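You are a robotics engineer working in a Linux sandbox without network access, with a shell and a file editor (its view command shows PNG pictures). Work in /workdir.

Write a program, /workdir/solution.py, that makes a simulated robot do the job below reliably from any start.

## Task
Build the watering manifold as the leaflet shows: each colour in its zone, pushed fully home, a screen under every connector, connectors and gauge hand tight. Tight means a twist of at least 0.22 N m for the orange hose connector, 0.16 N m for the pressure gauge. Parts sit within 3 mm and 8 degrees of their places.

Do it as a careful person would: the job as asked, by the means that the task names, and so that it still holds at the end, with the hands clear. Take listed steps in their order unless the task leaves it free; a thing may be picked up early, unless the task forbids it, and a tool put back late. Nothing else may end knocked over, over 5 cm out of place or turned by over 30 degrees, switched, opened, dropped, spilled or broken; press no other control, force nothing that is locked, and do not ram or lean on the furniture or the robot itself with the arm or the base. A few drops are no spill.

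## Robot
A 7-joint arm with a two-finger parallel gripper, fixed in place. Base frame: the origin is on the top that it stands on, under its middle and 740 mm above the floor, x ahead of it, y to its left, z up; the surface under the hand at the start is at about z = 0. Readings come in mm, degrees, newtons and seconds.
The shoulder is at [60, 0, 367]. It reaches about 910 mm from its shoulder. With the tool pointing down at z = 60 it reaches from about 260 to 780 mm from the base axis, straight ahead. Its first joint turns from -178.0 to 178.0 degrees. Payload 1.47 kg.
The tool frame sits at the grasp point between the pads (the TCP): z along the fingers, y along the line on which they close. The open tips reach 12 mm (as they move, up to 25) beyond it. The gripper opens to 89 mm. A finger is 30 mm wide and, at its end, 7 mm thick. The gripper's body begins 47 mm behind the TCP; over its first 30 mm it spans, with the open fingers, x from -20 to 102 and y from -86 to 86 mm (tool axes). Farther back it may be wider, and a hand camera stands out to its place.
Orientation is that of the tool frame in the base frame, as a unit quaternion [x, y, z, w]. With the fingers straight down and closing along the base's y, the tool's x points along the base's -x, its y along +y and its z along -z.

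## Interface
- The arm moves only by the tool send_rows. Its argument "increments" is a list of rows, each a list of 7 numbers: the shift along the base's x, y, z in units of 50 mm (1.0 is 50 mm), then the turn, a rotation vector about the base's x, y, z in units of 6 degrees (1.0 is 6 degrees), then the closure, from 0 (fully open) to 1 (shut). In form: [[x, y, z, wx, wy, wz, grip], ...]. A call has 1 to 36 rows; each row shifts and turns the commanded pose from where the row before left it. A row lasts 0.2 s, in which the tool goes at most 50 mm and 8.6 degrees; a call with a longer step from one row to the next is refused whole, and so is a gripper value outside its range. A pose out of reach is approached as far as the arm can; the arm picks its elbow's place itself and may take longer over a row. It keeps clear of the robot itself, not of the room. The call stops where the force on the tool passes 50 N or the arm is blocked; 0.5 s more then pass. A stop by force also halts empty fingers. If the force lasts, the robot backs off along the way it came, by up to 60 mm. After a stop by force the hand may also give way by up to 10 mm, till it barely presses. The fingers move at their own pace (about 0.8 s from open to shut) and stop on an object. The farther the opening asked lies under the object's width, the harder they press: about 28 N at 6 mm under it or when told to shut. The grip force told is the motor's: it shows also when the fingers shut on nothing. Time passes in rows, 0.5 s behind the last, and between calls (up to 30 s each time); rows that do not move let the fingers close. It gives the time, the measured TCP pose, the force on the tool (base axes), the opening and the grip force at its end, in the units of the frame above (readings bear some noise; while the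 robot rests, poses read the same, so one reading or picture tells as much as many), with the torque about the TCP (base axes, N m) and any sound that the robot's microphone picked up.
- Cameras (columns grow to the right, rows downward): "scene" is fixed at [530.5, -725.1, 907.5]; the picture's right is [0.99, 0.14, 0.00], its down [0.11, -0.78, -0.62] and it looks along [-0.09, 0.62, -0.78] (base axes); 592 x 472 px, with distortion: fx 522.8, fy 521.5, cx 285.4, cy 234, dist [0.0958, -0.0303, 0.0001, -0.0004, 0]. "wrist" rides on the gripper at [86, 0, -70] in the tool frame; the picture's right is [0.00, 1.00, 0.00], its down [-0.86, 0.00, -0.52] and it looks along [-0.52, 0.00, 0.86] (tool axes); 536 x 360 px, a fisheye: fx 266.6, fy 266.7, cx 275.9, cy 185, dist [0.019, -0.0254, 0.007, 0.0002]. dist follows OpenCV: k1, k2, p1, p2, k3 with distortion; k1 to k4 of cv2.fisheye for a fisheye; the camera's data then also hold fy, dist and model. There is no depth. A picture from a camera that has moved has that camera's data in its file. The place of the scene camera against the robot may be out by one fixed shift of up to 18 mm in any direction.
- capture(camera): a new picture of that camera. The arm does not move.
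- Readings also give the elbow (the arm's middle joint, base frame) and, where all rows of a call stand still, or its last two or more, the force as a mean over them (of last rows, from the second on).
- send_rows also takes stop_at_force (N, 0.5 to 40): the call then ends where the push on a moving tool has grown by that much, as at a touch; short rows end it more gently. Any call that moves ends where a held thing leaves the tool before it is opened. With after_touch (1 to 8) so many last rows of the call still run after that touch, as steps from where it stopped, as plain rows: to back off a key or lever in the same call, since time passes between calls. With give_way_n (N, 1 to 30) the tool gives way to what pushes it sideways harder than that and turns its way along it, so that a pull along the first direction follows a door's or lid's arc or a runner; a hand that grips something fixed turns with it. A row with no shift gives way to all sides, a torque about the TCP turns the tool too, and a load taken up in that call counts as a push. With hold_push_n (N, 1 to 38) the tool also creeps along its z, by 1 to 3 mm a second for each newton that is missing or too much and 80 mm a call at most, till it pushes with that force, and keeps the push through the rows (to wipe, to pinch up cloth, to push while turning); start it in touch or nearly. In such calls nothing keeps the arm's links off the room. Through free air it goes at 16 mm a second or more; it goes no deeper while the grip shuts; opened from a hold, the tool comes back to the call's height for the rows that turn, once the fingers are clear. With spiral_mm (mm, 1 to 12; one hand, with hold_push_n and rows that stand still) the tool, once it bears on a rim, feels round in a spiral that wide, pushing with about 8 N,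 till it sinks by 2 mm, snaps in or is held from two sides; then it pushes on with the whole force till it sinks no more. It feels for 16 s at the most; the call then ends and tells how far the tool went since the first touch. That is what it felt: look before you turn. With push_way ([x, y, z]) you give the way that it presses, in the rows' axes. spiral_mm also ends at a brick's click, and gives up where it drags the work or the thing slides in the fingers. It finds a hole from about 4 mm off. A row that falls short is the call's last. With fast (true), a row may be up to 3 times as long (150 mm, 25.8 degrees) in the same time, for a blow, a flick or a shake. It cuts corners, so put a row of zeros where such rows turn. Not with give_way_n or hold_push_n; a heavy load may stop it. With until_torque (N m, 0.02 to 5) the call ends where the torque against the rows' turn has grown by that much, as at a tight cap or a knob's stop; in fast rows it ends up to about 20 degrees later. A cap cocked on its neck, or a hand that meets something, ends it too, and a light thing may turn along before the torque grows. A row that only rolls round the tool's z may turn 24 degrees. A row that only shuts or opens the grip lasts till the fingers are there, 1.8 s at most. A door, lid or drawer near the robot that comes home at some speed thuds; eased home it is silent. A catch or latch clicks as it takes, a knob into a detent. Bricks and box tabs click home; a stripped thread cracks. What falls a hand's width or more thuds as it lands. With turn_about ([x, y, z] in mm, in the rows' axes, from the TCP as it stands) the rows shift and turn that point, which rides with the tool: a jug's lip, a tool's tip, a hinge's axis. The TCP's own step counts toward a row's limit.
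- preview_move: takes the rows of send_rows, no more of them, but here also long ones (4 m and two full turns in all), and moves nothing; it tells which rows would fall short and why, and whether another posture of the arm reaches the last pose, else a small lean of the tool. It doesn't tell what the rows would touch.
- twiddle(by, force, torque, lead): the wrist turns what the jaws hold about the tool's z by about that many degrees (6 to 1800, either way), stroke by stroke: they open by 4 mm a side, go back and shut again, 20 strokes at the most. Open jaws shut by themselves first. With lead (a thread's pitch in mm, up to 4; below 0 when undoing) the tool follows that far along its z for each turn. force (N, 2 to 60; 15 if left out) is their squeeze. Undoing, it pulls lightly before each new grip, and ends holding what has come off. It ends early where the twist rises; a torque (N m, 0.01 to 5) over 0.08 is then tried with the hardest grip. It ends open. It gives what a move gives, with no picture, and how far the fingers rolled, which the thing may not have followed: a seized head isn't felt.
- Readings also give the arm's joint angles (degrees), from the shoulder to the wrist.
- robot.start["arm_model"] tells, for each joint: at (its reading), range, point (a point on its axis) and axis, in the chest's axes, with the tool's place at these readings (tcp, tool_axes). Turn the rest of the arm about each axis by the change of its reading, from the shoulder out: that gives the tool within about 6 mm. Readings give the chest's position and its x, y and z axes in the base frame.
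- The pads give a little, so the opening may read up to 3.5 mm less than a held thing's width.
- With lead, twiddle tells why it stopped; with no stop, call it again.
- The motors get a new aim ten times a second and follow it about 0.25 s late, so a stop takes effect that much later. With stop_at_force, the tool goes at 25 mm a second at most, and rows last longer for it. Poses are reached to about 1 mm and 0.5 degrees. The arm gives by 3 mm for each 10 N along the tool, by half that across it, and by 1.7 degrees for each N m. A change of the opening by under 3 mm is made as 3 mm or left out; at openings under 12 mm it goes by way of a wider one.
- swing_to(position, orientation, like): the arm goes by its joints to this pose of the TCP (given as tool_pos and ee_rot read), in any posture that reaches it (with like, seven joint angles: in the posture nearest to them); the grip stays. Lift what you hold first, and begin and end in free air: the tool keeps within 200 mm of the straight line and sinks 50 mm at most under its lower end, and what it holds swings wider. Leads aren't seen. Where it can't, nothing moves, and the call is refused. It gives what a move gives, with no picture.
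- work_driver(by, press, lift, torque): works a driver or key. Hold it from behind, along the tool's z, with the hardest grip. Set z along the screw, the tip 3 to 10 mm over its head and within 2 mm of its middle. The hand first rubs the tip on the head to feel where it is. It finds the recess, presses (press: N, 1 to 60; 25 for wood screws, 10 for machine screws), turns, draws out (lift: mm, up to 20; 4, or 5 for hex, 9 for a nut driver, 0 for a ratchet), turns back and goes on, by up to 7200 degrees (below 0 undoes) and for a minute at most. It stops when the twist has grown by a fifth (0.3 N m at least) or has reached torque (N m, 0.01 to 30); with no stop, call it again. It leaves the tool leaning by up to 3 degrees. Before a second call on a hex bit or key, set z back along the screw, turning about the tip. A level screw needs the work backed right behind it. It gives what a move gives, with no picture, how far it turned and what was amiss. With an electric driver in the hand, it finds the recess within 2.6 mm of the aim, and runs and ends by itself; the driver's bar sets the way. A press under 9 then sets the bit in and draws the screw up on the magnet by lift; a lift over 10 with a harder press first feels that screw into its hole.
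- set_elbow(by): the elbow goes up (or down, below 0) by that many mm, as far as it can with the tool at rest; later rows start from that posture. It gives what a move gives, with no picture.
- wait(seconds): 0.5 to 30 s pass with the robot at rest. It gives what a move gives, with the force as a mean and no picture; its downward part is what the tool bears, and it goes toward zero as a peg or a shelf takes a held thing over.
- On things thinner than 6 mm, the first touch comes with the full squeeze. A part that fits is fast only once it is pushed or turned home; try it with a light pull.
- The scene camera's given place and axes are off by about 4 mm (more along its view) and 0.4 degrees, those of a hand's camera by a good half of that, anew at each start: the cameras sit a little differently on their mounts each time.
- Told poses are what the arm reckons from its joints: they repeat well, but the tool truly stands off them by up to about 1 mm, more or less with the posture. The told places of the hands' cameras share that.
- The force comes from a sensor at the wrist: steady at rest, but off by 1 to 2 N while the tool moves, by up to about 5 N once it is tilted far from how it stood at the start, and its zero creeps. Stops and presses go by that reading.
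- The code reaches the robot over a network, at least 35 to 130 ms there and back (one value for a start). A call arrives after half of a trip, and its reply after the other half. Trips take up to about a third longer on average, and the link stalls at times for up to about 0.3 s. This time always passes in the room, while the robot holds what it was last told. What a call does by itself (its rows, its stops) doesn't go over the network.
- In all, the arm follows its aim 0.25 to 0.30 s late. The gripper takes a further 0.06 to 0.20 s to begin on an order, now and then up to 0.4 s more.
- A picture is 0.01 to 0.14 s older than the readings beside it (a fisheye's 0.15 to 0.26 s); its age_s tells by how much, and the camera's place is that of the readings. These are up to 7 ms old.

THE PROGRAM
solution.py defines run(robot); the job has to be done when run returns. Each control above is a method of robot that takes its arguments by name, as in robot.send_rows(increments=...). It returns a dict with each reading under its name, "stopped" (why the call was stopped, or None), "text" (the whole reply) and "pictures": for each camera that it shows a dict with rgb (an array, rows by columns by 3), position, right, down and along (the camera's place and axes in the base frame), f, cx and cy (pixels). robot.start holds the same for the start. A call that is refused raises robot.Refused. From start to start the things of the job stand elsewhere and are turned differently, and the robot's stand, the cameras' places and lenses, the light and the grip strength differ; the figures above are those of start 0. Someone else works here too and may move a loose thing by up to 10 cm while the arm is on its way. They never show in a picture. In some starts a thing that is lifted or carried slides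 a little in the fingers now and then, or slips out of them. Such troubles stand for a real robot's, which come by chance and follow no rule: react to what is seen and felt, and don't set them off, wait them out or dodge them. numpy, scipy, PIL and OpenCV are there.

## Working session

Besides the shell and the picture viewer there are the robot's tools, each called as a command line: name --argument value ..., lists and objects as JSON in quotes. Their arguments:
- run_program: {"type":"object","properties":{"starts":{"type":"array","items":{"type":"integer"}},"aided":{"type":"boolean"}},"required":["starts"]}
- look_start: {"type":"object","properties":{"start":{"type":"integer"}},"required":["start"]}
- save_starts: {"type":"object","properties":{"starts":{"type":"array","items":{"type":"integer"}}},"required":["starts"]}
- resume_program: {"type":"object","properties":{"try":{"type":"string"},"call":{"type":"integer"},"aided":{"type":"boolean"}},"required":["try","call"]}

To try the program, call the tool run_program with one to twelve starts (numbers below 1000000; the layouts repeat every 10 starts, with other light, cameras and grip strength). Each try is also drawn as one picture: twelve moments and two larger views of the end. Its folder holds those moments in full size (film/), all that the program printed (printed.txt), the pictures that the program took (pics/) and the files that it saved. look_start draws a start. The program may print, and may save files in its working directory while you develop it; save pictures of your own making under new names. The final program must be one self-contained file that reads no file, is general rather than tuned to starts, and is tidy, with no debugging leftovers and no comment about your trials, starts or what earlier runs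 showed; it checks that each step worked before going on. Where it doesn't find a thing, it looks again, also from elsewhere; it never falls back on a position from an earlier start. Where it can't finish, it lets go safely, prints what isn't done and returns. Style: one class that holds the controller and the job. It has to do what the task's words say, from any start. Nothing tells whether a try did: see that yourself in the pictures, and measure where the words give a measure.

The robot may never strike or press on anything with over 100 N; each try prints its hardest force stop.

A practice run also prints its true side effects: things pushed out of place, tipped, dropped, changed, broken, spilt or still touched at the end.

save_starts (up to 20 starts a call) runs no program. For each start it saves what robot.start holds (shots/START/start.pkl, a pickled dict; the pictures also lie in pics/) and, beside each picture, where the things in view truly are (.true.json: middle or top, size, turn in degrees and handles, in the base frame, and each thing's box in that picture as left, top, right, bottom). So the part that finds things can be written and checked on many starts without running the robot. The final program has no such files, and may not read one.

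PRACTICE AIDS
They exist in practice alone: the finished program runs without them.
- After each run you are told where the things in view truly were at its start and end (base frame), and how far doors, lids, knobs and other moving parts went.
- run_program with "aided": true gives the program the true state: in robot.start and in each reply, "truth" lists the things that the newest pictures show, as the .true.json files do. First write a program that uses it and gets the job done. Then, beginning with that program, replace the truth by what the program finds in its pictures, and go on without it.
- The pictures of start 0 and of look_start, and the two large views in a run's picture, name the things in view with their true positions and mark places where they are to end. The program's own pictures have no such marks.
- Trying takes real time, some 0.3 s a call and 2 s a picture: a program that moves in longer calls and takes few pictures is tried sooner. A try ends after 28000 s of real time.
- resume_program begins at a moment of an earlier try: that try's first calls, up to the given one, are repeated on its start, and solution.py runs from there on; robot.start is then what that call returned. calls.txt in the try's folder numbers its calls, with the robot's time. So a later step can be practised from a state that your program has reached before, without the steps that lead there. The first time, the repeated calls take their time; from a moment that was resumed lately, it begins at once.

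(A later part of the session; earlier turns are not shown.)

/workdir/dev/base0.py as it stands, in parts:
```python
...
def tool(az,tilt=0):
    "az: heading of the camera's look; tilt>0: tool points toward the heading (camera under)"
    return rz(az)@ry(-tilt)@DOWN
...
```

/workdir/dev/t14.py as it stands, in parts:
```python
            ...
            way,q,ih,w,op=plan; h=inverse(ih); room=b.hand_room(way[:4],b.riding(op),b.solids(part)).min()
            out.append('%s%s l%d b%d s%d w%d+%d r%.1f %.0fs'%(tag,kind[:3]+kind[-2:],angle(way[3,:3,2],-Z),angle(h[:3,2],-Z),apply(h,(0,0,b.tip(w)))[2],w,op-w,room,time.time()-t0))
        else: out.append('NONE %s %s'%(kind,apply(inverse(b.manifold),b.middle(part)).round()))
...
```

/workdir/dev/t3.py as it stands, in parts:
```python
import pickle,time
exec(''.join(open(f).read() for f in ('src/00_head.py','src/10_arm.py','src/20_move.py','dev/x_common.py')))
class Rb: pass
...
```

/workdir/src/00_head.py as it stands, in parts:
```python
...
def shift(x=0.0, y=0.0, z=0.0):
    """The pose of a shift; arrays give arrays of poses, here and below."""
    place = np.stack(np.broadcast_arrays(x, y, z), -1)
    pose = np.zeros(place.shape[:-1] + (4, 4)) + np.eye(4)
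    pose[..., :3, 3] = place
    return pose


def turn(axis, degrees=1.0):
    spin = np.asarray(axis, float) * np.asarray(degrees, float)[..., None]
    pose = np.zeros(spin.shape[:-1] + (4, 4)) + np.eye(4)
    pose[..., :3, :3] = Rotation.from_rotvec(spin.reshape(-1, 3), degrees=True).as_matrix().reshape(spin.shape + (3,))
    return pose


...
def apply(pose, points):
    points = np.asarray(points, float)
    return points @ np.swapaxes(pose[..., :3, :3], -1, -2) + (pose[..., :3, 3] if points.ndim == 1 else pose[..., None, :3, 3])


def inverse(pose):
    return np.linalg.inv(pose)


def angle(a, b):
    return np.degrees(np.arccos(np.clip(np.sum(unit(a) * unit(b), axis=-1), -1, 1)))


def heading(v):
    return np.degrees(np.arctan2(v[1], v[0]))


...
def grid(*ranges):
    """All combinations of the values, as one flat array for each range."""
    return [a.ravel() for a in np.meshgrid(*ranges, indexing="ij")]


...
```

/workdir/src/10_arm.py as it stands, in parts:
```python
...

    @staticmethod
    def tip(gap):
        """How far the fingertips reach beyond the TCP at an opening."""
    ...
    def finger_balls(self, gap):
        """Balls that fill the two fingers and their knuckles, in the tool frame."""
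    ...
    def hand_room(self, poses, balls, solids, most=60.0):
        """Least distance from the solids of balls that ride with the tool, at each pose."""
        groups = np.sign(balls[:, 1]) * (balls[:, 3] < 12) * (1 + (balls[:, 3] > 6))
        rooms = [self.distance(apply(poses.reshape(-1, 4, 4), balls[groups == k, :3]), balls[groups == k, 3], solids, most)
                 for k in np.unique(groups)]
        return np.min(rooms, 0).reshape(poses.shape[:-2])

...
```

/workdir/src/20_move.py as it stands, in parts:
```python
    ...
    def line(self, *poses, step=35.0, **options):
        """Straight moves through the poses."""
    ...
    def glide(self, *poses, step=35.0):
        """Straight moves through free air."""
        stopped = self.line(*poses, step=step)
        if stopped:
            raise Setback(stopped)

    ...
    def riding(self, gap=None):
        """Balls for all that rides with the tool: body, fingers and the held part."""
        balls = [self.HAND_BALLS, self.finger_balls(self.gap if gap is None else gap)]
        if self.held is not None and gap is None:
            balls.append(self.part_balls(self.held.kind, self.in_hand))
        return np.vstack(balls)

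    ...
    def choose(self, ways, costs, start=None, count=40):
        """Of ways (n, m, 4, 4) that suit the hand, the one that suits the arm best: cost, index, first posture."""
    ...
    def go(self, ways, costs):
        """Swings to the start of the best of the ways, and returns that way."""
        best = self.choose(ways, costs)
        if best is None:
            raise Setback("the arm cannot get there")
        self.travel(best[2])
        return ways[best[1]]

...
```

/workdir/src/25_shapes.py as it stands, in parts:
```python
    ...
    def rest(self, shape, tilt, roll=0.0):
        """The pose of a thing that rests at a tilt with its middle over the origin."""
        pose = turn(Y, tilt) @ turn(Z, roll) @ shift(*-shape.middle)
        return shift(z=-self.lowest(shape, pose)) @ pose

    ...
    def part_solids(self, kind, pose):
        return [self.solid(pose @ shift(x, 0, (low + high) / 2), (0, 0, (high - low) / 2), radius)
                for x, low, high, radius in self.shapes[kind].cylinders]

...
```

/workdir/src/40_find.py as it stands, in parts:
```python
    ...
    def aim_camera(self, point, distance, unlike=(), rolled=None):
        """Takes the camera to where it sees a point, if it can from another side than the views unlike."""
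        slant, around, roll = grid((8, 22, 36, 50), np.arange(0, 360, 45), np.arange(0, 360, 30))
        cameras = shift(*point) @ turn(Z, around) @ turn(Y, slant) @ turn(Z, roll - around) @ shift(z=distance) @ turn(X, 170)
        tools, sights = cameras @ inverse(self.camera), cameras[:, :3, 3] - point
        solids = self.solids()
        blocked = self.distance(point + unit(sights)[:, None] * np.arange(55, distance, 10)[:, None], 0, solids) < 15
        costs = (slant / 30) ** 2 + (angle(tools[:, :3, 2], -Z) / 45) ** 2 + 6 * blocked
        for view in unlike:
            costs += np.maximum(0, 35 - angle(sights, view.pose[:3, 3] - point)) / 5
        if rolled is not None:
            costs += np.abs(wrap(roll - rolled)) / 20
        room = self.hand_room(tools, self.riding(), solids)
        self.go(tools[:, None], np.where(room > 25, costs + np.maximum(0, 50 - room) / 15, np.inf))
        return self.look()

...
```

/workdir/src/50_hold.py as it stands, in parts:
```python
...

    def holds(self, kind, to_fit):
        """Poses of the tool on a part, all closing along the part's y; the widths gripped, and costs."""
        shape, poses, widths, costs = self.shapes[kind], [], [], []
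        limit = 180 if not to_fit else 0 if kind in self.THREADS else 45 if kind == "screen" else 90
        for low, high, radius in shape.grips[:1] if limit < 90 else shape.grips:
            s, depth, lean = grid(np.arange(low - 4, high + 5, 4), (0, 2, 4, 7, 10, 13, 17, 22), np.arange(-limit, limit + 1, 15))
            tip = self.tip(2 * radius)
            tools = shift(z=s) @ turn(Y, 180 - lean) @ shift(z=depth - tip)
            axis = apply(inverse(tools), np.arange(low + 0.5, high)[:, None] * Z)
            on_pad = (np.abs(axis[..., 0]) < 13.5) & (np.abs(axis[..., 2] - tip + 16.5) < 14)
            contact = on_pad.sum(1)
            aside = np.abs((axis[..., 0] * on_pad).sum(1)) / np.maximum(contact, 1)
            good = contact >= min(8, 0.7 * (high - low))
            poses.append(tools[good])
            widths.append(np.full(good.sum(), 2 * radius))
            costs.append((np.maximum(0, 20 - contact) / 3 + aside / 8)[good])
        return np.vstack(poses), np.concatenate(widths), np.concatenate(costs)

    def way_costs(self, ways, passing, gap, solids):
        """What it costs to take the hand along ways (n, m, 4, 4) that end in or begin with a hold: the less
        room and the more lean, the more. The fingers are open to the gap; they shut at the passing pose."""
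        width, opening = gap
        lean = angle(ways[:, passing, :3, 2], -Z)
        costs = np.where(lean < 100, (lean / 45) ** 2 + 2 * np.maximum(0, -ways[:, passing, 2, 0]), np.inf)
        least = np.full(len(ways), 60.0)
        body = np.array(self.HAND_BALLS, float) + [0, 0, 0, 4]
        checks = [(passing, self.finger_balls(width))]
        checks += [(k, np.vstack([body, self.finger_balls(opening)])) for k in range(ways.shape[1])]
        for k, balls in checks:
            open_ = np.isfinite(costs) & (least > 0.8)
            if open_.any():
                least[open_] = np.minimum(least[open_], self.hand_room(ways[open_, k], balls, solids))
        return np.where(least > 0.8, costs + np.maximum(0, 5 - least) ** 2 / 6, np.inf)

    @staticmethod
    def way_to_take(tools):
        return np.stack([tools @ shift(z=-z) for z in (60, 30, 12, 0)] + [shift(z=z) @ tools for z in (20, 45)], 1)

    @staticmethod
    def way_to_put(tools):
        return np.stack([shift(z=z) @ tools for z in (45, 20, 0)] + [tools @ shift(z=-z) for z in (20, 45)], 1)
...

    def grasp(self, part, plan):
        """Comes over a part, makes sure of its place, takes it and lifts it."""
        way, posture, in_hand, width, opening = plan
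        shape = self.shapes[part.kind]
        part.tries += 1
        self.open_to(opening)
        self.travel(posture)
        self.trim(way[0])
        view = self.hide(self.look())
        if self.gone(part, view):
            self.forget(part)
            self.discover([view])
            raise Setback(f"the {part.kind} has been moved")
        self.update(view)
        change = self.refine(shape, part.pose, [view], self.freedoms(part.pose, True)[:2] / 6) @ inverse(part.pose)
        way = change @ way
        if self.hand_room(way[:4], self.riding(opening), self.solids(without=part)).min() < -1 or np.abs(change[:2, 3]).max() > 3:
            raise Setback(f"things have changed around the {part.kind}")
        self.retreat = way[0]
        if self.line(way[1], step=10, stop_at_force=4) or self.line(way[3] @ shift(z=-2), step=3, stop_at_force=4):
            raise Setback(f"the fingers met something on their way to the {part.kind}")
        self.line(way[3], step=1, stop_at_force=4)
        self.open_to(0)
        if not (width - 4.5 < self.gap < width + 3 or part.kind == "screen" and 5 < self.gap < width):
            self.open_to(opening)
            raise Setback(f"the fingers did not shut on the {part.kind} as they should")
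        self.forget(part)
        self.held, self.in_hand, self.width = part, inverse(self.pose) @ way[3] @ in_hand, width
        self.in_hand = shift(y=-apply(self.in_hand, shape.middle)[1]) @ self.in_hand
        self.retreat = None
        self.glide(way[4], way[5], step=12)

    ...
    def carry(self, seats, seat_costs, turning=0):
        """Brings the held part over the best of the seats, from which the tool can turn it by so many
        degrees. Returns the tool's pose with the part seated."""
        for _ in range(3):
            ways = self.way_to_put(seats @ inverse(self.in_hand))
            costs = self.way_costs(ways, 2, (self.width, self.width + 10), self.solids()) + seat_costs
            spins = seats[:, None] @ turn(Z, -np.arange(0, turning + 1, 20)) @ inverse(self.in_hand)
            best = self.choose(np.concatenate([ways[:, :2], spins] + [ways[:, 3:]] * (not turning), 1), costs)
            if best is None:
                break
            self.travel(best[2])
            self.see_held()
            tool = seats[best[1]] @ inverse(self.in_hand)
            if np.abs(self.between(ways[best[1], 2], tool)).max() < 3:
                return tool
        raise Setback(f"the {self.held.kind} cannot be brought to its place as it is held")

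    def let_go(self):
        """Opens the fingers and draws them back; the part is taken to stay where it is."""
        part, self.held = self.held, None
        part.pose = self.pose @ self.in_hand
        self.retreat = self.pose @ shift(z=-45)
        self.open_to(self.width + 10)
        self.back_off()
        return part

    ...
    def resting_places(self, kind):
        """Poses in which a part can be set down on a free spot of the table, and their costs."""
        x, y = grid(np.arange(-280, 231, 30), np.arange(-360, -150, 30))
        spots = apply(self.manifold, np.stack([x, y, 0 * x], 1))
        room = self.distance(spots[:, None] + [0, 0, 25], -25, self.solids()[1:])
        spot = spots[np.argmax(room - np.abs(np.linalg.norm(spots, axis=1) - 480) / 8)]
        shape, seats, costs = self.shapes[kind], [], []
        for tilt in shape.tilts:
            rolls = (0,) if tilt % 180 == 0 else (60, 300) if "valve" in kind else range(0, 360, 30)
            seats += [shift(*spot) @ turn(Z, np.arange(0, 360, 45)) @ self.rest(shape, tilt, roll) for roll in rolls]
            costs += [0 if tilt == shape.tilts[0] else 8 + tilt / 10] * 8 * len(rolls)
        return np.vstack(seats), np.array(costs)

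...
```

```bash
cd /workdir && python3 - <<'EOF'
p='src/10_arm.py'; s=open(p).read()
s=s.replace('''    @staticmethod
    def tip(gap):''','''    def spare_reach(self, tools):
        """How much longer the arm is than it has to be for each pose of the tool."""
        shoulder, elbow, wrist = self.joint_points[[1, 3, 5]]
        aside, _, behind = apply(inverse(self.tool_at_zero), wrist)
        x, y, z = np.moveaxis(((shoulder - tools[..., None, :3, 3]) @ tools[..., :3, :3])[..., 0, :], -1, 0)
        return np.linalg.norm(elbow - shoulder) + np.linalg.norm(wrist - elbow) - np.hypot(np.hypot(x, y) - abs(aside), z - behind)

    @staticmethod
    def tip(gap):''')
open(p,'w').write(s)
p='src/40_find.py'; s=open(p).read()
s=s.replace("self.go(tools[:, None], np.where(room > 25, costs","self.go(tools[:, None], np.where((room > 25) & (self.spare_reach(tools) > 8), costs")
open(p,'w').write(s)
p='src/50_hold.py'; s=open(p).read()
a=s.index("    def holds("); b=s.index("    def grasp(")
s=s[:a]+'''    def holds(self, kind, to_fit):
        """Poses of the tool on a part, all closing along the part's y; the widths gripped, and costs."""
        shape, poses, widths, costs = self.shapes[kind], [], [], []
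        limit = 165 if not to_fit else 0 if kind in self.THREADS else 45 if kind == "screen" else 90
        for k, (low, high, radius) in enumerate(shape.grips[:1] if limit < 90 else shape.grips):
            short = high - low < 10
            s, depth, lean, off = grid(np.linspace(low, high, int((high - low) / 8) + 2), (0, 2, 4, 6, 9, 13, 17),
                                       np.arange(-limit, limit + 1, 15), (0, -5, 5, -9, 9) if short else (0,))
            tip = self.tip(2 * radius)
            tools = shift(z=s) @ turn(Y, 180 - lean) @ shift(off, 0, depth - tip)
            axis = apply(inverse(tools), np.arange(low + 0.5, high)[:, None] * Z)
            on_pad = (np.abs(axis[..., 0]) < 13.5) & (np.abs(axis[..., 2] - tip + 16.5) < 14)
            contact = on_pad.sum(1)
            aside = np.abs((axis[..., 0] * on_pad).sum(1)) / np.maximum(contact, 1)
            good = contact >= min(8, 0.7 * (high - low))
            poses.append(tools[good])
            widths.append(np.full(good.sum(), 2 * radius))
            costs.append((np.maximum(0, min(20, high - low) - contact) / 3 + (aside / 6) ** 2 + 4 * short * k)[good])
        return np.vstack(poses), np.concatenate(widths), np.concatenate(costs)

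    def way_costs(self, ways, width, opening, solids):
        """What ways (n, m, 4, 4) cost on which the hand passes open, and holds a width at the middle pose:
        the less room and reach are left and the more it leans, the more."""
        tools = ways[:, ways.shape[1] // 2]
        lean, reach = angle(tools[:, :3, 2], -Z), self.spare_reach(ways).min(1)
        costs = (lean / 45) ** 2 + 2 * np.maximum(0, -tools[:, 2, 0]) + np.maximum(0, 40 - reach) / 10
        room = np.where((lean < 100) & (reach > 2), 6.0, 0)
        open_hand = np.vstack([np.add(self.HAND_BALLS, [0, 0, 0, 4]), self.finger_balls(opening)])
        for poses, balls in [(tools, self.finger_balls(width)), *((poses, open_hand) for poses in ways.swapaxes(0, 1))]:
            left = room > 0.8
            if left.any():
                room[left] = np.minimum(room[left], self.hand_room(poses[left], balls, solids, 6.0))
        return np.where(room > 0.8, costs + (6 - room) ** 2 / 8, np.inf)

    @staticmethod
    def way_to_take(tools):
        return np.stack([tools @ shift(z=-60), tools @ shift(z=-25), tools, shift(z=15) @ tools, shift(z=45) @ tools], 1)

    @staticmethod
    def way_to_put(tools):
        return np.stack([shift(z=45) @ tools, tools, tools @ shift(z=-40)], 1)

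    def plan_grasp(self, part, seats, seat_costs, to_fit):
        """The best grasp from which a part can go to one of the seats: the way of the tool, the posture
        at its start, the part's pose in the hand, the width gripped and the opening. None if there is none."""
        shape, solids = self.shapes[part.kind], self.solids(without=part)
        own = self.part_solids(part.kind, part.pose)
        holds, widths, costs = self.holds(part.kind, to_fit)
        poses = [part.pose] + [part.pose @ shift(z=shape.length) @ turn(Y, 180)] * ("riser" in part.kind)
        turns = np.vstack([pose @ turn(Z, heading(pose[2]) + np.arange(0, 360, 10)) for pose in poses])
        options = []
        for width in np.unique(widths):
            index = np.flatnonzero(widths == width)
            onward = self.way_costs(self.way_to_put((seats[::3] @ holds[index, None]).reshape(-1, 4, 4)), width, width + 10, solids)
            costs[index] += (onward.reshape(len(index), -1) + seat_costs[::3]).min(1)
            index, about = grid(index[np.isfinite(costs[index])], np.arange(len(turns)))
            tools = turns[about] @ holds[index]
            keep = np.flatnonzero((tools[:, 2, 2] < -0.3) & (self.spare_reach(tools) > 2))
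            for balls, things, least in ((self.finger_balls(width), solids, 0.8), (self.riding(width + 1), own, -0.3)):
                keep = keep[self.hand_room(tools[keep], balls, things, 1.0) > least] if len(keep) else keep
            for spare, extra in ((16, 0), (10, 0.7), (6, 2)) if len(keep) else ():
                ways = self.way_to_take(tools[keep])
                total = costs[index[keep]] + extra + self.way_costs(ways, width, width + spare, solids)
                total[self.hand_room(ways[:, 1], self.riding(width + spare), own, 2.0) < 1.5] = np.inf
                options += [(c, k, a, width + spare) for c, k, a in zip(total, index[keep], about[keep]) if np.isfinite(c)]
        best_of = {}
        for option in sorted(options):
            best_of.setdefault((option[2], round(heading(holds[option[1], ::2, 2]))), option)
        if not best_of:
            return None
        total, index, about, openings = (np.array(column) for column in zip(*best_of.values()))
        ways = self.way_to_take(turns[about] @ holds[index])
        for _ in range(6):
            best = self.choose(ways, total)
            if best is None:
                return None
            _, k, posture = best
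            onward, width = self.way_to_put(seats @ holds[index[k]]), widths[index[k]]
            if self.choose(onward, self.way_costs(onward, width, width + 10, solids) + seat_costs, posture):
                return ways[k], posture, inverse(ways[k, 2]) @ poses[about[k] // 36], width, openings[k]
            total[angle(holds[index, :3, 2], holds[index[k], :3, 2]) < 1] = np.inf
        return None

'''+s[b:]
s=s.replace("self.hand_room(way[:4], self.riding(opening)","self.hand_room(way[:3], self.riding(opening)").replace("self.line(way[3] @ shift(z=-2), step=3","self.line(way[2] @ shift(z=-2), step=3").replace("self.line(way[3], step=1","self.line(way[2], step=1").replace("@ way[3] @ in_hand","@ way[2] @ in_hand").replace("self.glide(way[4], way[5], step=12)","self.glide(way[3], way[4], step=12)")
s=s.replace("self.way_costs(ways, 2, (self.width, self.width + 10), self.solids())","self.way_costs(ways, self.width, self.width + 10, self.solids())").replace("np.concatenate([ways[:, :2], spins] + [ways[:, 3:]] * (not turning), 1)","np.concatenate([ways[:, :1], spins] + [ways[:, 2:]] * (not turning), 1)").replace("ways[best[1], 2], tool","ways[best[1], 1], tool").replace("self.retreat = self.pose @ shift(z=-45)","self.retreat = self.pose @ shift(z=-40)")
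s=s.replace('''            rolls = (0,) if tilt % 180 == 0 else (60, 300) if "valve" in kind else range(0, 360, 30)
            seats += [shift(*spot) @ turn(Z, np.arange(0, 360, 45)) @ self.rest(shape, tilt, roll) for roll in rolls]
            costs += [0 if tilt == shape.tilts[0] else 8 + tilt / 10] * 8 * len(rolls)
''','''            rolls = (0,) if tilt % 180 == 0 else (60, 300) if "valve" in kind else range(0, 360, 30)
            seats += [shift(*spot) @ turn(Z, np.arange(0, 360, 40)) @ self.rest(shape, tilt, roll) for roll in rolls]
            costs += [0 if tilt == shape.tilts[0] else 8 + tilt / 10] * 9 * len(rolls)
''')
open(p,'w').write(s)
EOF
cd dev; sed -i 's/way\[:4\]/way[:3]/; s/way\[3,:3,2\]/way[2,:3,2]/; s/ s%d w%d/ s%d x%d w%d/; s/apply(h,(0,0,b.tip(w)))\[2\],w/apply(h,(0,0,b.tip(w)))[2],ih[0,3] if abs(ih[2,2])>.99 else 0,w/' t14.py
export OMP_NUM_THREADS=1 OPENBLAS_NUM_THREADS=1; time (python3 t14.py 0 4 9 > /tmp/a.txt 2>&1 &  python3 t14.py 3 7 > /tmp/b.txt 2>&1; wait); cat /tmp/a.txt /tmp/b.txt
```

```text
0 gauge l0 b0 s19 x0 w49+16 r8.3 1s | whier l16 b75 s52 x0 w26+16 r4.8 1s | greer l0 b89 s60 x0 w26+6 r3.1 1s | purer l16 b75 s58 x0 w26+16 r5.3 1s | redve l15 b75 s29 x0 w38+16 r13.6 1s | bluve l10 b89 s30 x0 w38+16 r10.8 1s | greve l30 b60 s-1 x0 w33+16 r5.7 1s | scren l30 b29 s8 x0 w24+15 r1.3 0s | scren l0 b0 s11 x-4 w24+15 r2.7 1s | scren l14 b14 s12 x0 w24+15 r9.7 1s | conor l0 b0 s3 x0 w34+16 r5.5 0s | STAGE conor l14 b14 s22 x0 w16+16 r13.1 1s | NONE connector [263. 195.  14.]
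4 STAGE gauge l28 b30 s20 x0 w49+16 r6.3 1s | whier l14 b75 s44 x0 w26+16 r5.9 1s | greer l0 b89 s45 x0 w26+16 r8.7 1s | purer l15 b75 s43 x0 w26+16 r7.1 1s | redve l17 b74 s29 x0 w38+16 r8.5 1s | bluve l14 b75 s29 x0 w38+16 r13.7 1s | greve l10 b89 s6 x0 w33+16 r6.3 1s | scren l0 b0 s11 x0 w24+15 r11.8 1s | scren l0 b0 s10 x0 w24+15 r10.9 1s | scren l1 b0 s11 x0 w24+15 r11.7 1s | conor l0 b0 s3 x0 w34+10 r3.8 0s | conor l0 b0 s3 x0 w34+16 r5.6 1s | conor l0 b0 s3 x0 w34+16 r5.5 0s
9 gauge l1 b0 s17 x0 w49+16 r20.1 1s | whier l0 b89 s46 x0 w26+16 r10.4 1s | greer l17 b75 s52 x0 w26+16 r2.9 1s | NONE purple riser [-127.  -67.   14.] | redve l30 b89 s0 x0 w33+10 r2.8 1s | bluve l20 b89 s0 x0 w33+16 r5.1 1s | greve l10 b89 s30 x0 w38+16 r11.6 1s | scren l0 b0 s10 x0 w24+15 r4.7 1s | scren l14 b14 s12 x0 w24+15 r9.7 1s | scren l0 b0 s10 x0 w24+15 r11.7 1s | conor l0 b0 s3 x0 w34+16 r5.5 1s | conor l0 b0 s3 x0 w34+16 r5.5 1s | conor l0 b0 s3 x0 w34+16 r5.6 1s
3 gauge l0 b0 s19 x0 w49+16 r8.4 1s | whier l13 b75 s44 x0 w26+16 r6.6 1s | greer l20 b89 s60 x0 w26+16 r2.3 1s | purer l14 b75 s58 x0 w26+16 r7.2 1s | redve l32 b60 s-2 x0 w33+16 r6.2 1s | bluve l10 b89 s30 x0 w38+16 r11.7 1s | greve l10 b89 s30 x0 w38+16 r10.4 1s | scren l11 b14 s14 x0 w24+15 r7.3 0s | scren l0 b0 s11 x-8 w24+15 r4.5 1s | scren l0 b0 s11 x0 w24+15 r12.1 1s | STAGE conor l15 b15 s22 x0 w16+16 r19.5 1s | conor l0 b0 s3 x0 w34+16 r5.5 0s | conor l0 b0 s3 x0 w34+16 r5.5 0s
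7 gauge l0 b0 s18 x0 w49+16 r8.3 1s | whier l15 b75 s44 x0 w26+16 r5.0 1s | greer l0 b89 s45 x0 w26+16 r10.6 1s | purer l14 b75 s73 x0 w26+16 r7.2 1s | redve l18 b75 s-1 x0 w33+16 r4.2 1s | bluve l20 b90 s36 x0 w38+16 r5.8 1s | greve l10 b89 s36 x0 w38+16 r4.3 1s | scren l30 b30 s11 x0 w24+15 r2.1 0s | scren l0 b0 s11 x0 w24+15 r8.7 1s | scren l15 b14 s12 x0 w24+15 r9.1 1s | STAGE conor l15 b15 s27 x0 w16+6 r0.9 1s | conor l0 b0 s3 x0 w34+16 r5.4 1s | conor l0 b0 s3 x0 w34+16 r5.5 1s
real	0m36.484s
user	0m58.928s
sys	0m0.379s
```

```bash
cd /workdir && ls -la . src dev && wc -l src/*.py && cat src/00_head.py src/05_const.py src/08_init.py src/10_arm.py
```

```text
.:
total 88
drwxr-xr-x  9 agent agent  4096 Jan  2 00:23 .
drwxr-xr-x 22 root  root   4096 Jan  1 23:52 ..
drwxr-xr-x  2 agent agent  4096 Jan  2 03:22 dev
drwxr-xr-x  2 agent agent  4096 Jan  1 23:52 pics
drwxr-xr-x 42 agent agent  4096 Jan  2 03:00 runs
drwxr-xr-x 22 agent agent  4096 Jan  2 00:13 shots
-rw-r--r--  1 agent agent 52931 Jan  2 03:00 solution.py
drwxr-xr-x  2 agent agent  4096 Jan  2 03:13 src
drwxr-xr-x  3 agent agent  4096 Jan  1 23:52 start0
drwxr-xr-x  2 agent agent  4096 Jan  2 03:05 v

dev:
total 132
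drwxr-xr-x 2 agent agent 4096 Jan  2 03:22 .
drwxr-xr-x 9 agent agent 4096 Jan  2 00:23 ..
-rw-r--r-- 1 agent agent 2112 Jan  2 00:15 base0.py
-rw-r--r-- 1 agent agent 1201 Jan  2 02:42 col.py
-rw-r--r-- 1 agent agent 1704 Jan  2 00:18 geo.py
-rw-r--r-- 1 agent agent  632 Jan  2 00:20 kin0.py
-rwxr-xr-x 1 agent agent   77 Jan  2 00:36 last.sh
-rw-r--r-- 1 agent agent  661 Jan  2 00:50 leaf.py
-rw-r--r-- 1 agent agent  309 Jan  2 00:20 m1.py
-rw-r--r-- 1 agent agent  848 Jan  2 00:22 m2.py
-rw-r--r-- 1 agent agent  673 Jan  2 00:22 m3.py
-rw-r--r-- 1 agent agent  632 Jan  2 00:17 mont.py
-rw-r--r-- 1 agent agent 3705 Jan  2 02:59 off.py
-rw-r--r-- 1 agent agent 1576 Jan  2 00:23 t1.py
-rw-r--r-- 1 agent agent  794 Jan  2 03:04 t10.py
-rw-r--r-- 1 agent agent 1848 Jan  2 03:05 t11.py
-rw-r--r-- 1 agent agent 3587 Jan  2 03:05 t12.py
-rw-r--r-- 1 agent agent  912 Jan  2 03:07 t13.py
-rw-r--r-- 1 agent agent 1678 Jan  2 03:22 t14.py
-rw-r--r-- 1 agent agent  413 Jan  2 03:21 t15.py
-rw-r--r-- 1 agent agent 3145 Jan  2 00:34 t2.py
-rw-r--r-- 1 agent agent  776 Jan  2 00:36 t3.py
-rw-r--r-- 1 agent agent  304 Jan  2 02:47 t4.py
-rw-r--r-- 1 agent agent  589 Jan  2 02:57 t5.py
-rw-r--r-- 1 agent agent 1486 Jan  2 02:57 t6.py
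-rw-r--r-- 1 agent agent  786 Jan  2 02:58 t7.py
-rw-r--r-- 1 agent agent  476 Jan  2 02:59 t8.py
-rw-r--r-- 1 agent agent  933 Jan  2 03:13 t9.py
-rw-r--r-- 1 agent agent 2139 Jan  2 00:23 x_carve.py
-rw-r--r-- 1 agent agent 1986 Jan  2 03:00 x_collect.py
-rw-r--r-- 1 agent agent 4726 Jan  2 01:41 x_common.py
-rw-r--r-- 1 agent agent  615 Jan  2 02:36 x_r.py

src:
total 92
drwxr-xr-x 2 agent agent  4096 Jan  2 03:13 .
drwxr-xr-x 9 agent agent  4096 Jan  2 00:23 ..
-rw-r--r-- 1 agent agent  2536 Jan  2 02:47 00_head.py
-rw-r--r-- 1 agent agent  1909 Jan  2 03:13 05_const.py
-rw-r--r-- 1 agent agent   766 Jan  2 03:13 08_init.py
-rw-r--r-- 1 agent agent  7569 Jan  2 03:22 10_arm.py
-rw-r--r-- 1 agent agent 10252 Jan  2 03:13 20_move.py
-rw-r--r-- 1 agent agent  7212 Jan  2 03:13 25_shapes.py
-rw-r--r-- 1 agent agent 13532 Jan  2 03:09 30_see.py
-rw-r--r-- 1 agent agent  5312 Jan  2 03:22 40_find.py
-rw-r--r-- 1 agent agent  7798 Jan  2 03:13 45_survey.py
-rw-r--r-- 1 agent agent 11409 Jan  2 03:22 50_hold.py
   79 src/00_head.py
   28 src/05_const.py
   14 src/08_init.py
  128 src/10_arm.py
  205 src/20_move.py
  105 src/25_shapes.py
  204 src/30_see.py
   80 src/40_find.py
  142 src/45_survey.py
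  196 src/50_hold.py
 1181 total
"""Builds the three-zone watering manifold: gauge and risers, valves, screens, connectors.

Lengths are in mm and angles in degrees. A pose is a 4 x 4 matrix in the base frame.
A part's own z axis runs from its lower end to its upper end, as it is to be fitted;
a valve's x axis points to its handle. The manifold's frame lies on the table under
its middle: x from zone 1 to the gauge, y away from the labels, z up.
"""
from types import SimpleNamespace

import cv2
import numpy as np
from scipy.optimize import least_squares
from scipy.sparse.csgraph import dijkstra
from scipy.spatial.transform import Rotation

X, Y, Z = np.eye(3)


def unit(v):
    v = np.asarray(v, float)
    return v / np.maximum(np.linalg.norm(v, axis=-1, keepdims=True), 1e-9)


def shift(x=0.0, y=0.0, z=0.0):
    """The pose of a shift; arrays give arrays of poses, here and below."""
    place = np.stack(np.broadcast_arrays(x, y, z), -1)
    pose = np.zeros(place.shape[:-1] + (4, 4)) + np.eye(4)
    pose[..., :3, 3] = place
    return pose


def turn(axis, degrees=1.0):
    spin = np.asarray(axis, float) * np.asarray(degrees, float)[..., None]
    pose = np.zeros(spin.shape[:-1] + (4, 4)) + np.eye(4)
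    pose[..., :3, :3] = Rotation.from_rotvec(spin.reshape(-1, 3), degrees=True).as_matrix().reshape(spin.shape + (3,))
    return pose


def moved(pose, centre, twists):
    """A pose after shifts, and turns about a centre, given as (..., 6)."""
    twists = np.asarray(twists, float)
    return shift(*np.moveaxis(centre + twists[..., :3], -1, 0)) @ turn(twists[..., 3:]) @ shift(*-centre) @ pose


def apply(pose, points):
    points = np.asarray(points, float)
    return points @ np.swapaxes(pose[..., :3, :3], -1, -2) + (pose[..., :3, 3] if points.ndim == 1 else pose[..., None, :3, 3])


def inverse(pose):
    return np.linalg.inv(pose)


def angle(a, b):
    return np.degrees(np.arccos(np.clip(np.sum(unit(a) * unit(b), axis=-1), -1, 1)))


def heading(v):
    return np.degrees(np.arctan2(v[1], v[0]))


def wrap(degrees):
    return (degrees + 180) % 360 - 180


def grid(*ranges):
    """All combinations of the values, as one flat array for each range."""
    return [a.ravel() for a in np.meshgrid(*ranges, indexing="ij")]


def hand(place, azimuth, lean=0.0):
    """Tool pose at a place: fingers down, or leaning to point along the azimuth, the camera behind them."""
    return shift(*place) @ turn(Z, azimuth) @ turn(Y, 180 - np.asarray(lean))


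class Setback(Exception):
    """A step did not work out; it may be tried again."""


class Builder:
    """The controller and the job."""

    FULL_GAP = 88.8
    # Balls that enclose the arm's links with all joints at zero: link, centre from the chest, radius.
    ARM_BALLS = [(1, 60, 0, -90, 60), (1, 60, 0, -10, 62),
                 (2, 60, 70, 10, 65), (2, 60, 65, 100, 65), (2, 60, 30, 180, 70), (3, 80, 5, 260, 65),
                 (4, 112, 20, 293, 60), (4, 112, -70, 293, 62), (4, 45, -70, 365, 65), (4, 35, 0, 385, 58),
                 (4, 35, 0, 445, 54), (5, 35, -5, 495, 52), (5, 35, -60, 565, 42), (5, 35, -48, 635, 52),
                 (5, 35, 15, 635, 52), (6, -41, 0, 632, 52), (6, -41, 0, 685, 46)]
    # The same for the gripper's body and its camera, in the tool frame.
    HAND_BALLS = [(0, 0, -170, 46), (0, -12, -135, 41), (0, 12, -135, 41), (2, -22, -100, 37), (2, 22, -100, 37),
                  (4, -32, -66, 26), (4, 0, -66, 26), (4, 32, -66, 26), (-36, 0, -88, 24), (-36, 0, -104, 24),
                  (92, 0, -76, 24), (66, 0, -96, 13), (48, 0, -110, 13)]

    PORTS = (-120, -40, 40, 120)  # x of the three zones and of the gauge's port
    RIM = 72.0  # height of their mouths
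    SOCKET = 19.0  # depth of a socket, in the manifold and in a valve
    LABEL_Y, LABEL_Z = -36.0, 15.2
    BENCH = ((-240, 50), (-240, -200), (0, -210), (210, -200), (210, 50), (0, 60))  # spots to look at
    RISERS = {"white": 62, "grey": 76, "purple": 90}  # with their lengths, in the order of the zones
    THREADS = {"gauge": 0.16, "connector": 0.22}  # parts that are screwed on, with the twist that counts as tight
    VALVES = ("red", "blue", "green")
    # Strong colours: hue, its tolerance and least strength, in the plane of log(R/G) and log(B/G).
    HUES = {"red": (-10, 22, 0.4), "orange": (-53, 16, 0.52), "green": (-144, 30, 0.28),
            "blue": (132, 25, 0.33), "purple": (57, 28, 0.22)}
    COLOURS = (*HUES, "white", "grey", "black", "wood", None)

    def __init__(self, robot):
        self.robot, self.random = robot, np.random.default_rng(0)
        self.learn_arm()
        self.learn_shapes()
        self.loose, self.fitted = [], []
        self.held = self.in_hand = self.width = None  # the part in the fingers, its pose in the tool frame, its width
        self.retreat = None  # where the hand draws back to, while it is among things
        self.heard = ""
        self.note(robot.start)
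        self.aim, self.closure = self.pose.copy(), float(np.clip(1 - self.gap / self.FULL_GAP, 0, 1))
        self.camera = inverse(self.pose) @ self.view(robot.start["pictures"]["wrist"]).told
        self.mount = np.eye(4)  # how the hand's camera truly sits, against its told place
        self.manifold = None

    # ---------------------------------------------------------------- the arm's geometry

    def learn_arm(self):
        """Takes the joints' axes, and the tool's pose, back to where all joints read zero."""
        model = self.robot.start["arm_model"]
        chest = shift(*self.robot.start["chest position"])
        points, axes = apply(chest, model["point"]), unit(model["axis"])
        tool = shift(*apply(chest, model["tcp"]))
        tool[:3, :3] = Rotation.from_matrix(np.array(model["tool_axes"]).T).as_matrix()
        for j in range(6, -1, -1):
            undo = shift(*points[j]) @ turn(axes[j], -model["at"][j]) @ shift(*-points[j])
            points[j:], axes[j:], tool = apply(undo, points[j:]), axes[j:] @ undo[:3, :3].T, undo @ tool
        self.joint_points, self.joint_axes, self.tool_at_zero = points, axes, tool
        self.low, self.high = np.array(model["range"], float).T
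        balls = np.array(self.ARM_BALLS, float)
        self.ball_link, self.ball_radius = balls[:, 0].astype(int) - 1, balls[:, 4]
        self.ball_centre = apply(chest, balls[:, 1:4])

    def links(self, joints):
        """For postures (n, 7): how each link has moved (n, 7, 4, 4), and the tool's poses."""
        a = np.radians(joints)[:, :, None, None]
        cross = np.cross(np.eye(3), self.joint_axes[:, None, :])
        moves = np.zeros((len(joints), 7, 4, 4))
        moves[..., :3, :3] = np.eye(3) + np.sin(a) * cross + (1 - np.cos(a)) * (cross @ cross)
        moves[..., :3, 3] = self.joint_points - (moves[..., :3, :3] @ self.joint_points[..., None])[..., 0]
        moves[..., 3, 3] = 1
        for j in range(1, 7):
            moves[:, j] = moves[:, j - 1] @ moves[:, j]
        return moves, moves[:, 6] @ self.tool_at_zero

    def jacobian(self, moves, tools):
        """The tool's shift (in units of 300 mm) and turn for a turn of each joint."""
        axes = (moves[..., :3, :3] @ self.joint_axes[..., None])[..., 0]
        points = (moves[..., :3, :3] @ self.joint_points[..., None])[..., 0] + moves[..., :3, 3]
        return np.concatenate([np.cross(axes, tools[:, None, :3, 3] - points) / 300, axes], 2).transpose(0, 2, 1)

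    def solve(self, poses, seeds, steps=40, settle=True):
        """Postures near the seeds that reach the poses, and which of them do."""
        joints = np.array(seeds, float)
        middle, half = (self.low + self.high) / 2, (self.high - self.low) / 2
        for step in range(steps + 1):
            moves, tools = self.links(joints)
            error = np.hstack([(poses[:, :3, 3] - tools[:, :3, 3]) / 300,
                               Rotation.from_matrix(poses[:, :3, :3] @ tools[:, :3, :3].transpose(0, 2, 1)).as_rotvec()])
            if step == steps:
                return joints, np.abs(error).max(1) < 1e-3
            jac = self.jacobian(moves, tools)
            drift = -0.25 * ((joints - middle) / half) ** 7 * (settle and step < steps - 6)
            error = error / np.maximum(1, 2 * np.linalg.norm(error, axis=1, keepdims=True))
            wanted = error[..., None] - jac @ drift[..., None]
            change = jac.transpose(0, 2, 1) @ np.linalg.solve(jac @ jac.transpose(0, 2, 1) + 1e-3 * np.eye(6), wanted)
            change = np.degrees(change[..., 0] + drift)
            change /= np.maximum(1, np.abs(change).max(1, keepdims=True) / 30)
            joints = np.clip(joints + change, self.low + 2, self.high - 2)

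    def spare_reach(self, tools):
        """How much longer the arm is than it has to be for each pose of the tool."""
        shoulder, elbow, wrist = self.joint_points[[1, 3, 5]]
        aside, _, behind = apply(inverse(self.tool_at_zero), wrist)
        x, y, z = np.moveaxis(((shoulder - tools[..., None, :3, 3]) @ tools[..., :3, :3])[..., 0, :], -1, 0)
        return np.linalg.norm(elbow - shoulder) + np.linalg.norm(wrist - elbow) - np.hypot(np.hypot(x, y) - abs(aside), z - behind)

    @staticmethod
    def tip(gap):
        """How far the fingertips reach beyond the TCP at an opening."""
        return np.sqrt(55 ** 2 - (gap / 2 - 9) ** 2) - 29.9

    def finger_balls(self, gap):
        """Balls that fill the two fingers and their knuckles, in the tool frame."""
        tip, side = self.tip(gap), gap / 2
        balls = [(x, side + r, tip - back, r) for back, r in ((3.5, 3.5), (11, 4), (20, 4.5), (30, 5.5))
                 for x in np.linspace(r - 15, 15 - r, 4)]
        balls += [(x, side + out, tip - 1, 1) for x in (-14, 14) for out in (1, 6)]
        balls += [(x, side + out, tip - back, 11) for out, back in ((14, 44), (27, 60)) for x in (-5, 5)]
        balls += [(0, (side + 61) / 2 + 8, (tip - 152) / 2, 16)]
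        balls = np.array(balls, float)
        return np.vstack([balls, balls * [1, -1, 1, 1]])

    @staticmethod
    def solid(pose, half, radius=0.0):
        """A box about a pose, widened by a radius around its z axis: so also a cylinder."""
        return np.r_[inverse(pose)[:3].ravel(), half, radius]

    @staticmethod
    def distance(centres, radii, solids, most=60.0):
        """Least distance, up to a most, of sets of balls (n, m, 3) from the solids, for each set."""
        def gaps(points, solid):
            place = solid[:12].reshape(3, 4)
            out = np.abs(place[:, :3] @ points + place[:, 3:]) - solid[12:15, None]
            wide = np.hypot(np.maximum(out[0], 0), np.maximum(out[1], 0)) + np.minimum(np.maximum(out[0], out[1]), 0)
            wide -= solid[15]
            return np.hypot(np.maximum(wide, 0), np.maximum(out[2], 0)) + np.minimum(np.maximum(wide, out[2]), 0)

        centres, nearest = centres.astype(np.float32), np.full(len(centres), most)
        middles = centres.mean(1)
        spans = (np.linalg.norm(centres - middles[:, None], axis=2) + radii).max(1)
        for solid in np.asarray(solids, np.float32):
            near = gaps(middles.T, solid) - spans < nearest
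            if near.any():
                apart = gaps(centres[near].reshape(-1, 3).T, solid).reshape(near.sum(), -1) - radii
                nearest[near] = np.minimum(nearest[near], apart.min(1))
        return nearest

    def hand_room(self, poses, balls, solids, most=60.0):
        """Least distance from the solids of balls that ride with the tool, at each pose."""
        groups = np.sign(balls[:, 1]) * (balls[:, 3] < 12) * (1 + (balls[:, 3] > 6))
        rooms = [self.distance(apply(poses.reshape(-1, 4, 4), balls[groups == k, :3]), balls[groups == k, 3], solids, most)
                 for k in np.unique(groups)]
        return np.min(rooms, 0).reshape(poses.shape[:-2])

    def arm_balls(self, joints):
        """The centres of the arm's balls, and the tool's pose, in each posture."""
        moves, tools = self.links(joints)
        moves = moves[:, self.ball_link]
        return (moves[..., :3, :3] @ self.ball_centre[..., None])[..., 0] + moves[..., :3, 3], tools

    def arm_room(self, joints, solids):
        """Least distance of the arm from the solids and from itself, in each posture."""
        arm, tools = self.arm_balls(joints)
        room = self.distance(arm[:, 3:], self.ball_radius[3:], solids)
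        body = np.array(self.HAND_BALLS + [(0, -50, -30, 30), (0, 50, -30, 30)], float)
        centres = apply(tools, body[:, :3])
        for far, radii, near in ((centres, body[:, 3], slice(0, 12)), (arm[:, 12:], self.ball_radius[12:], slice(0, 5))):
            apart = np.linalg.norm(far[:, :, None] - arm[:, None, near], axis=3) - radii[:, None] - self.ball_radius[near]
            room = np.minimum(room, apart.min((1, 2)) + 10)
        return room
```

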